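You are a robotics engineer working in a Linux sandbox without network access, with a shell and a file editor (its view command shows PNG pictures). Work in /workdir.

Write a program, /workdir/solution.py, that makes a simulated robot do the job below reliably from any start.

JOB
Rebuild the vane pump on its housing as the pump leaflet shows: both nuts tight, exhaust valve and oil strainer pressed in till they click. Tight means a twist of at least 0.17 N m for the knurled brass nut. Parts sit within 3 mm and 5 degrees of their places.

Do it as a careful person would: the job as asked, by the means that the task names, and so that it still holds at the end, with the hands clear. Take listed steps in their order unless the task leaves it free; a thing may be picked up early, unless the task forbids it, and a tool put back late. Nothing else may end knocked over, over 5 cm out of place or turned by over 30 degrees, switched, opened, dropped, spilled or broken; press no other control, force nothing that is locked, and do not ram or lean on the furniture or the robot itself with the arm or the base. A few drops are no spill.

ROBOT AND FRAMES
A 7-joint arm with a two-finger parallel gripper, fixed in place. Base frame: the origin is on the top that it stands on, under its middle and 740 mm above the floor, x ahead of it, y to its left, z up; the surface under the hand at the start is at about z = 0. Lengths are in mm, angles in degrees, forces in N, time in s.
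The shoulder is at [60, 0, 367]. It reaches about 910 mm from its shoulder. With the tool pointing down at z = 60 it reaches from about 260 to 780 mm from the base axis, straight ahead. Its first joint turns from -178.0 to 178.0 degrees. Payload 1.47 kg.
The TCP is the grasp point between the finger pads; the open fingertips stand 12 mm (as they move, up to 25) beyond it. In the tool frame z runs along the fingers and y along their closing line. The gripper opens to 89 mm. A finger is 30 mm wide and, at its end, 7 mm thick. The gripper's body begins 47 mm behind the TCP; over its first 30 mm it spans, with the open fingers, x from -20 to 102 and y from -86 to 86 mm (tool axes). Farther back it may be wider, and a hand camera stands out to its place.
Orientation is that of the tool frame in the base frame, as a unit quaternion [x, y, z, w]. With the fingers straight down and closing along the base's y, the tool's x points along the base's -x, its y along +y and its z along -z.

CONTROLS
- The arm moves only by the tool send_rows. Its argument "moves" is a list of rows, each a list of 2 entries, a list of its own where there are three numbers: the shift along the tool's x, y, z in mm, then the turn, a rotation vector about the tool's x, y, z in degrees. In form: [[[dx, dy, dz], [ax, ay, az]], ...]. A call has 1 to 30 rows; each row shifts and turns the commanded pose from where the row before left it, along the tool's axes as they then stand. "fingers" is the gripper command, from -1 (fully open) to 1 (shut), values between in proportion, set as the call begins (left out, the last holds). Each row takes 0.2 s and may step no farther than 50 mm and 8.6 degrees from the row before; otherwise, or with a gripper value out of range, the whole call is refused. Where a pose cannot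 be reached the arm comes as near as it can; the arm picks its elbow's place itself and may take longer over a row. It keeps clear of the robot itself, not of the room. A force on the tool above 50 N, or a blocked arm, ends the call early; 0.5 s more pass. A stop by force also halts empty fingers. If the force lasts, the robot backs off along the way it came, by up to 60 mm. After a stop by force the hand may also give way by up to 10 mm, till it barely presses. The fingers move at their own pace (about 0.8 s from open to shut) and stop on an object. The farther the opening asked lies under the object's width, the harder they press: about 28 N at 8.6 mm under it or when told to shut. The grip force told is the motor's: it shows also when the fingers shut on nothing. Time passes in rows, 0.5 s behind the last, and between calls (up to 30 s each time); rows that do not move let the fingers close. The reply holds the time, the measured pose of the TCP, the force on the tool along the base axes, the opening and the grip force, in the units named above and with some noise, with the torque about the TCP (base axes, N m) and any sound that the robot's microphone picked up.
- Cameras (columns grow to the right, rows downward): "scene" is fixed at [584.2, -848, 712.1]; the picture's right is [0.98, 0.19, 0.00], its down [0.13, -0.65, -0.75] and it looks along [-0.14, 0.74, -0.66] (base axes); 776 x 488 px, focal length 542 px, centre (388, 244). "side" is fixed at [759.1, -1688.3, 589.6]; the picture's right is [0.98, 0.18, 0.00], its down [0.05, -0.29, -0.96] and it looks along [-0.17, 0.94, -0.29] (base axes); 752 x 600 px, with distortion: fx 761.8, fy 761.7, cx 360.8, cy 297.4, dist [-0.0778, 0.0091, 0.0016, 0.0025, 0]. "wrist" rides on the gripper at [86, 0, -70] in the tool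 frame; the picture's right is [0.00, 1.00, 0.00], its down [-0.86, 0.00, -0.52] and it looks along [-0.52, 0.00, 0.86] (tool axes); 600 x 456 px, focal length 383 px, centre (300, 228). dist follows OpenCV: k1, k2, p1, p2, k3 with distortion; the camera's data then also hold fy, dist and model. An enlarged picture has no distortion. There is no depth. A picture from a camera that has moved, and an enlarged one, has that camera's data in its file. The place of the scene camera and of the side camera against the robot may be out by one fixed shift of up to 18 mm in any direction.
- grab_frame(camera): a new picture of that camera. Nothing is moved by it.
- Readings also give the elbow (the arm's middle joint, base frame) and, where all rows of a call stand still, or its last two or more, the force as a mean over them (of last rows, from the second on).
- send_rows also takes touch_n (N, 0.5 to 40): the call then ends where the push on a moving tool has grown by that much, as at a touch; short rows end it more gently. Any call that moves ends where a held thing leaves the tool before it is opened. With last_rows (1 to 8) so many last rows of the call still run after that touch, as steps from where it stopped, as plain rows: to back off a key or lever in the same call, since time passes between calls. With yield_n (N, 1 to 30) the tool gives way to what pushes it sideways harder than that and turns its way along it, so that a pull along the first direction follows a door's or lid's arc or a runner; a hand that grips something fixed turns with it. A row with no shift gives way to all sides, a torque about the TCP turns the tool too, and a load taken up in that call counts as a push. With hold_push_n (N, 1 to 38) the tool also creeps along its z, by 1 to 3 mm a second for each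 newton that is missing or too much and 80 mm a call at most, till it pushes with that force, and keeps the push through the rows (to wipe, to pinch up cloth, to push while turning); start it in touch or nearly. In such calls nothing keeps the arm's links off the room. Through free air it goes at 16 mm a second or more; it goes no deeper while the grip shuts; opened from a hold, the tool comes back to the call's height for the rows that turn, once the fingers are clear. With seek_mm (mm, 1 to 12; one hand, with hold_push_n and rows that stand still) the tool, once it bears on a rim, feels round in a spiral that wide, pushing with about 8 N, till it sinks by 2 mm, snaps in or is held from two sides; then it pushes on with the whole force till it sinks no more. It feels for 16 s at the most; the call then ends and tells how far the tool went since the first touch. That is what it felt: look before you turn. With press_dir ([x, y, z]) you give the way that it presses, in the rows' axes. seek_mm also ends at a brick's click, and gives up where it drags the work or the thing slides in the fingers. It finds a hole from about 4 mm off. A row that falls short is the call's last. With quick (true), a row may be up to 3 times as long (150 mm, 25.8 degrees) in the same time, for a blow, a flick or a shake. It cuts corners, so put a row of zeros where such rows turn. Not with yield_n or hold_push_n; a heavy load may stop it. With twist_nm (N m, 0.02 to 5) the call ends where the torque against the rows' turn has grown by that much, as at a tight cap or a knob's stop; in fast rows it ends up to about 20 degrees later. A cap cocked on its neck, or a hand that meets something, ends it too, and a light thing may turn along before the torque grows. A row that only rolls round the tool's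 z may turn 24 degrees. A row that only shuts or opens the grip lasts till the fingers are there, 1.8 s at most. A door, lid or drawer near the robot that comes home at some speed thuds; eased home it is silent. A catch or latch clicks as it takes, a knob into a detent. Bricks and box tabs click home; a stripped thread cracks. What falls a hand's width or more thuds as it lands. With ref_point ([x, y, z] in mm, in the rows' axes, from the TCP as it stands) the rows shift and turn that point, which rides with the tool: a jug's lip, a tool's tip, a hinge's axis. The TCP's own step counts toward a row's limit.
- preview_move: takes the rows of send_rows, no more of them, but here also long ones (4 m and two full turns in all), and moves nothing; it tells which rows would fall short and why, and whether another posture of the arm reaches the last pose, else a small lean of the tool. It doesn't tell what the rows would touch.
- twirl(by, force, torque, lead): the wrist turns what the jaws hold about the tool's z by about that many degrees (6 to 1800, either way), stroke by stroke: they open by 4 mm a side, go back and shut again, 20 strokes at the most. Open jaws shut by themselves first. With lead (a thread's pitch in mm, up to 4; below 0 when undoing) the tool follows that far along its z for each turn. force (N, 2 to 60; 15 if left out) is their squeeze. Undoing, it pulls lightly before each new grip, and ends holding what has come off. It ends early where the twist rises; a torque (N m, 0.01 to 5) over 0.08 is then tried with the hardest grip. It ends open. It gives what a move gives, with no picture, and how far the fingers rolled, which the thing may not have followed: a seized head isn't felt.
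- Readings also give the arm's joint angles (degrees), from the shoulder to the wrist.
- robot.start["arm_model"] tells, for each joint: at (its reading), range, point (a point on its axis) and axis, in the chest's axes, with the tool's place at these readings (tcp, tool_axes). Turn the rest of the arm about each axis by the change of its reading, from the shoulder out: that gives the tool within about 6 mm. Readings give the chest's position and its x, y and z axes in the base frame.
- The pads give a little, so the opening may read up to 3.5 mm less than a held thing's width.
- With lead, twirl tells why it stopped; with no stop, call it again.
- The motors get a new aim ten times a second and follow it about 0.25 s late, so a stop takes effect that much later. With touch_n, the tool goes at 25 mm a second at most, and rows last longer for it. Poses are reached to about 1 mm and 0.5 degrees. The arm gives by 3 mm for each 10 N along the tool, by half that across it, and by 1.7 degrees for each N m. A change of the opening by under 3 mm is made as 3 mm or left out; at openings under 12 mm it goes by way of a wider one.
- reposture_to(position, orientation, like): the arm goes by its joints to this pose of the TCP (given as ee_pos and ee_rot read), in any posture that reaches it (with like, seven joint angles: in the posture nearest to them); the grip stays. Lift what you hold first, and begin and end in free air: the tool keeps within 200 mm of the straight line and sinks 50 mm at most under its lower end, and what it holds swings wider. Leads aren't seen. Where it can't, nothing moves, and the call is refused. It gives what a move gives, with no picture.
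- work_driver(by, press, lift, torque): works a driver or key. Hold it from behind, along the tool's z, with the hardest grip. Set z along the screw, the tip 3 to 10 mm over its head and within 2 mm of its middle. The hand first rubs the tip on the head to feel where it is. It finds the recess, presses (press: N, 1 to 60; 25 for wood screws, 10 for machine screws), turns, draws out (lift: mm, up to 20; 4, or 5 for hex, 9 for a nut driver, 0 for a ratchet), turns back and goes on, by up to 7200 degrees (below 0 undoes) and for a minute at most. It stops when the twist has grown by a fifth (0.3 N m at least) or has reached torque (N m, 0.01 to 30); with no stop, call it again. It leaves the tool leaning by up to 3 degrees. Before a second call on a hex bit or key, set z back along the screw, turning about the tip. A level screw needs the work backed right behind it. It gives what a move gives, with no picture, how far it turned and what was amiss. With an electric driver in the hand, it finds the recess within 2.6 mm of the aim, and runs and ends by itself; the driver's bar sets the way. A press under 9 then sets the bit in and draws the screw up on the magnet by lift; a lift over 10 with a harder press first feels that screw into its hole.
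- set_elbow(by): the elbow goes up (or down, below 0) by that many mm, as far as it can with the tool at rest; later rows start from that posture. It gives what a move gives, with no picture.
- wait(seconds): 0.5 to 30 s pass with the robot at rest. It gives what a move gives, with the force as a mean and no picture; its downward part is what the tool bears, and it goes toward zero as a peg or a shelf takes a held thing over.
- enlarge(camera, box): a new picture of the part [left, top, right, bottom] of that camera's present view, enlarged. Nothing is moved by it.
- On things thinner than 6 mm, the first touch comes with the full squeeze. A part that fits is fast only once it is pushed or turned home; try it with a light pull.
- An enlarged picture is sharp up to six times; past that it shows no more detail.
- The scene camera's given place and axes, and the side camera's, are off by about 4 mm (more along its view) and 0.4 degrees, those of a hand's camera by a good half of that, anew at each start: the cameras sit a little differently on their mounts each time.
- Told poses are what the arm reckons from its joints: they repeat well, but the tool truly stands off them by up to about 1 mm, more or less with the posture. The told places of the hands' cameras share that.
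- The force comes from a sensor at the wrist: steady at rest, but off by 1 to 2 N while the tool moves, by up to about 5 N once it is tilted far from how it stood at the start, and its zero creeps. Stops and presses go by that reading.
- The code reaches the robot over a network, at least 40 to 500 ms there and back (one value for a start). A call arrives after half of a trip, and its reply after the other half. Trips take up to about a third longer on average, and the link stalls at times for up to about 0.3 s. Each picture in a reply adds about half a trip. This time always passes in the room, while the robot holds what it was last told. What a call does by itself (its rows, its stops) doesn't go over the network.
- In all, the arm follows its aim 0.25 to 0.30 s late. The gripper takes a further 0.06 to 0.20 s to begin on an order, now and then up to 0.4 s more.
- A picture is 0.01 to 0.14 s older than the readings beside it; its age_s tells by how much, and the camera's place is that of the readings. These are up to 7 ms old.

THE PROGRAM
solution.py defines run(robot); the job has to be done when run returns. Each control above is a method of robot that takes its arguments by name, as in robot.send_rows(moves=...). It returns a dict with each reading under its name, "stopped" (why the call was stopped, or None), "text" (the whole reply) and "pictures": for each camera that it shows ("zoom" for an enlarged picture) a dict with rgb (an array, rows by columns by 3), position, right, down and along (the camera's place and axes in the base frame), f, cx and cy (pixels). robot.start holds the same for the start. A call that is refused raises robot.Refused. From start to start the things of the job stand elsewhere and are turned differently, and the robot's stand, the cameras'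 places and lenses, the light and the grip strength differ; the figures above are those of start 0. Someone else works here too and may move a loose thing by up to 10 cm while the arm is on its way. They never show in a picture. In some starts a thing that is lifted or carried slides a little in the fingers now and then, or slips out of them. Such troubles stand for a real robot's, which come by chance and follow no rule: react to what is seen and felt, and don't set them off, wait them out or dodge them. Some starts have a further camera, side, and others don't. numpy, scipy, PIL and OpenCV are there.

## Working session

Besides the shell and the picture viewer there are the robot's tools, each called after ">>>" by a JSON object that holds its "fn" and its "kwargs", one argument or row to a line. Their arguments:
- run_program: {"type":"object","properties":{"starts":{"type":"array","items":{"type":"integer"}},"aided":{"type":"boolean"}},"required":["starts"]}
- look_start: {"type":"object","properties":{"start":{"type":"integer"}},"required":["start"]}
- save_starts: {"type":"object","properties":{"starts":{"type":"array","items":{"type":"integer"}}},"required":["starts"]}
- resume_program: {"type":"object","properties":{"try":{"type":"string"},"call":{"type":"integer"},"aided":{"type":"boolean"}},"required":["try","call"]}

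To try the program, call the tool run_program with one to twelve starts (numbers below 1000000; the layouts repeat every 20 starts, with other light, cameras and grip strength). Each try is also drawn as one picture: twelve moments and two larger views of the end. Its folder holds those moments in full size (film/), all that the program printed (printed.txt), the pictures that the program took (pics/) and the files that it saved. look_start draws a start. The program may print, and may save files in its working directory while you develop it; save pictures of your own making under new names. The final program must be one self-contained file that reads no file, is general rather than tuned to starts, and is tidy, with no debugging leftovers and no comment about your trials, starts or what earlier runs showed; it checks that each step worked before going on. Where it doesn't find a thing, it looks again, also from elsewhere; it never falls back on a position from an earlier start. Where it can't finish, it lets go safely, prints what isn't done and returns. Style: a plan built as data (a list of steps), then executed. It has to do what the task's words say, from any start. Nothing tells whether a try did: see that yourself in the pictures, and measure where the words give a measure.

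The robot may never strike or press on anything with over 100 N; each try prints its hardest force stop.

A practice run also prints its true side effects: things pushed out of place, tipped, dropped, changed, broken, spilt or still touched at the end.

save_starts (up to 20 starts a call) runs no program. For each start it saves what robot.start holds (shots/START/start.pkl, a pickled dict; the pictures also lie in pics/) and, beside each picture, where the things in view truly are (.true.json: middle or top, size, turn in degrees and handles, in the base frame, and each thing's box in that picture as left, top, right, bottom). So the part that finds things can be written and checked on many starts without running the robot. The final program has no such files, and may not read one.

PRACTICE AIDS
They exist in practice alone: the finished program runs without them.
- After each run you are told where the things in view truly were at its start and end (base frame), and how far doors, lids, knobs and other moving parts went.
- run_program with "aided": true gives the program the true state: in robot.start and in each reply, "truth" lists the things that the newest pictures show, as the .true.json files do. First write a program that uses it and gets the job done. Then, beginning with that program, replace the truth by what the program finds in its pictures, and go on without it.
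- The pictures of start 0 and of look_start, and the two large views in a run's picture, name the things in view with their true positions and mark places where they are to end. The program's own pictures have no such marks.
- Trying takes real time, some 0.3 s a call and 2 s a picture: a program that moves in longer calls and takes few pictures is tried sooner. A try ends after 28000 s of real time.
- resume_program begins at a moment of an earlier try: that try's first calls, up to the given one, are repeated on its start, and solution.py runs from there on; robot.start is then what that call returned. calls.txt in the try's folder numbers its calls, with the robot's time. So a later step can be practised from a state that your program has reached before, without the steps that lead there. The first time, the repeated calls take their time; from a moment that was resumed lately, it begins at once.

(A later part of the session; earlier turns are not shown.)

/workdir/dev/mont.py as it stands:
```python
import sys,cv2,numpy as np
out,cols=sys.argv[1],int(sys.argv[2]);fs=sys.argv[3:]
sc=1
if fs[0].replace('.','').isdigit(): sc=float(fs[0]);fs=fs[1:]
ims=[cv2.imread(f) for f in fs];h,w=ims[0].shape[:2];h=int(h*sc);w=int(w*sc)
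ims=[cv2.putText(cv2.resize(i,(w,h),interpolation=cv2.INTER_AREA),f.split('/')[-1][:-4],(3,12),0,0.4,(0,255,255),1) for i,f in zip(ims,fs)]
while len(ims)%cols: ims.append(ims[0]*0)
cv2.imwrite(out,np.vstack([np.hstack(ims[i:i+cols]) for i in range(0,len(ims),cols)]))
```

```bash
cd /workdir && python3 dev/mont.py v/m.png 4 0.7 $(ls runs/011_start0/pics/*zoom*.png | tail -n 12); sed -n '355,369p' runs/011_start0/rcalls.txt | cut -c1-175
```

```text
355 send_rows {'rows': 5, 'sum': [15.3, 0.0, 30.8, -0.1, 0.0, 0.1]} [410.1, -75.6, 134.8] [0.3, -0.4, 0.5] [0.08, -0.01, -0.07] 17.5 24.1 [-16.3, 18.0, 6.5, 128.0, -6.9, 60.0,
356 send_rows {'rows': 4, 'sum': [2.3, 0.3, 4.1, -0.0, -0.0, -0.0]} [410.9, -75.7, 130.2] [0.1, -0.4, 0.7] [0.06, -0.05, -0.07] 17.5 23.4 [-16.3, 18.7, 6.5, 127.9, -7.0, 59.4,
357 send_rows {'touch_n': 3.5, 'rows': 10, 'sum': [4.0, 0.2, 9.2, -0.0, -0.0, -0.0]} [410.2, -76.5, 120.6] [0.5, -0.3, 0.8] [0.05, -0.01, -0.07] 17.5 23.8 [-16.2, 20.0, 6.3, 1
358 send_rows {'fingers': 0.3700787401574803, 'rows': 3, 'sum': [0.0, 0.0, 0.0, 0.0, 0.0, 0.0]} [410.2, -76.5, 120.6] [0.4, -0.4, 0.9] [0.06, -0.02, -0.07] 27.7 0.0 [-16.3, 20
359 send_rows {'rows': 6, 'sum': [-19.7, 0.0, -40.5, 0.0, 0.0, 0.0]} [410.0, -76.3, 165.5] [0.2, -0.4, 0.5] [0.07, -0.01, -0.07] 27.7 0.0 [-16.3, 13.9, 6.6, 127.3, -6.1, 64.6,
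360 send_rows {'fingers': 1.0, 'rows': 7, 'sum': [0.0, 0.0, 0.0, 0.0, 0.0, 0.0]} [410.1, -76.3, 165.4] [0.2, -0.5, 0.4] [0.09, 0.0, -0.08] 0.0 22.7 [-16.3, 14.0, 6.6, 127.3, -
361 preview_move {'rows': 7, 'sum': [-18.6, 1.3, 27.0, 2.8, 25.7, 12.5]} every row is in reach
362 send_rows {'rows': 7, 'sum': [-18.6, 1.3, -3.0, 2.8, 25.7, 12.5]} [393.0, -76.4, 173.7] [0.3, -0.4, 0.6] [0.07, 0.03, -0.02] 0.0 23.2 [-17.5, -7.6, 4.8, 154.3, 1.0, 33.4, 
363 enlarge {'camera': 'wrist', 'box': [210, 157, 390, 294]} 
364 send_rows {'rows': 6, 'sum': [-0.1, -0.1, 30.1, 0.0, 0.0, 0.0]} [393.7, -75.7, 146.4] [-1.7, 0.0, 8.5] [0.07, 0.08, -0.03] 0.0 21.8 [-17.5, -2.4, 4.9, 155.0, 0.1, 27.4, 0.
365 send_rows {'touch_n': 10, 'rows': 30, 'sum': [-0.0, -0.0, 29.0, 0.0, 0.0, 0.0]} [394.4, -76.9, 146.6] [0.2, -0.4, 0.7] [0.07, 0.02, -0.02] 0.0 21.9 [-17.5, -2.4, 4.8, 155.
366 send_rows {'touch_n': 20, 'rows': 30, 'sum': [-0.2, -0.1, 29.0, 0.0, 0.0, 0.0]} [394.6, -75.2, 146.6] [0.3, -0.4, 0.8] [0.07, 0.04, -0.02] 0.0 22.8 [-17.4, -2.4, 4.9, 155.
367 send_rows {'touch_n': 36, 'rows': 30, 'sum': [-0.1, -0.2, 29.0, 0.0, 0.0, 0.0]} [403.1, -78.4, 147.4] [0.7, -0.3, 2.1] [0.07, 0.05, -0.03] 0.0 22.2 [-17.4, -1.6, 4.6, 154.
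368 send_rows {'rows': 5, 'sum': [1.1, 0.1, -45.0, 0.0, 0.0, 0.0]} [402.7, -78.3, 192.1] [0.2, -0.3, 0.5] [0.07, 0.01, -0.03] 0.0 22.8 [-17.0, -9.7, 4.4, 152.8, 0.9, 35.5, -0.
369 send_rows {'fingers': 0.1001124859392577, 'rows': 8, 'sum': [0.0, 0.0, 0.0, 0.0, 0.0, 0.0]} [402.7, -78.3, 192.0] [0.2, -0.4, 0.5] [0.08, 0.02, -0.03] 39.9 0.1 [-17.0, -9.
```

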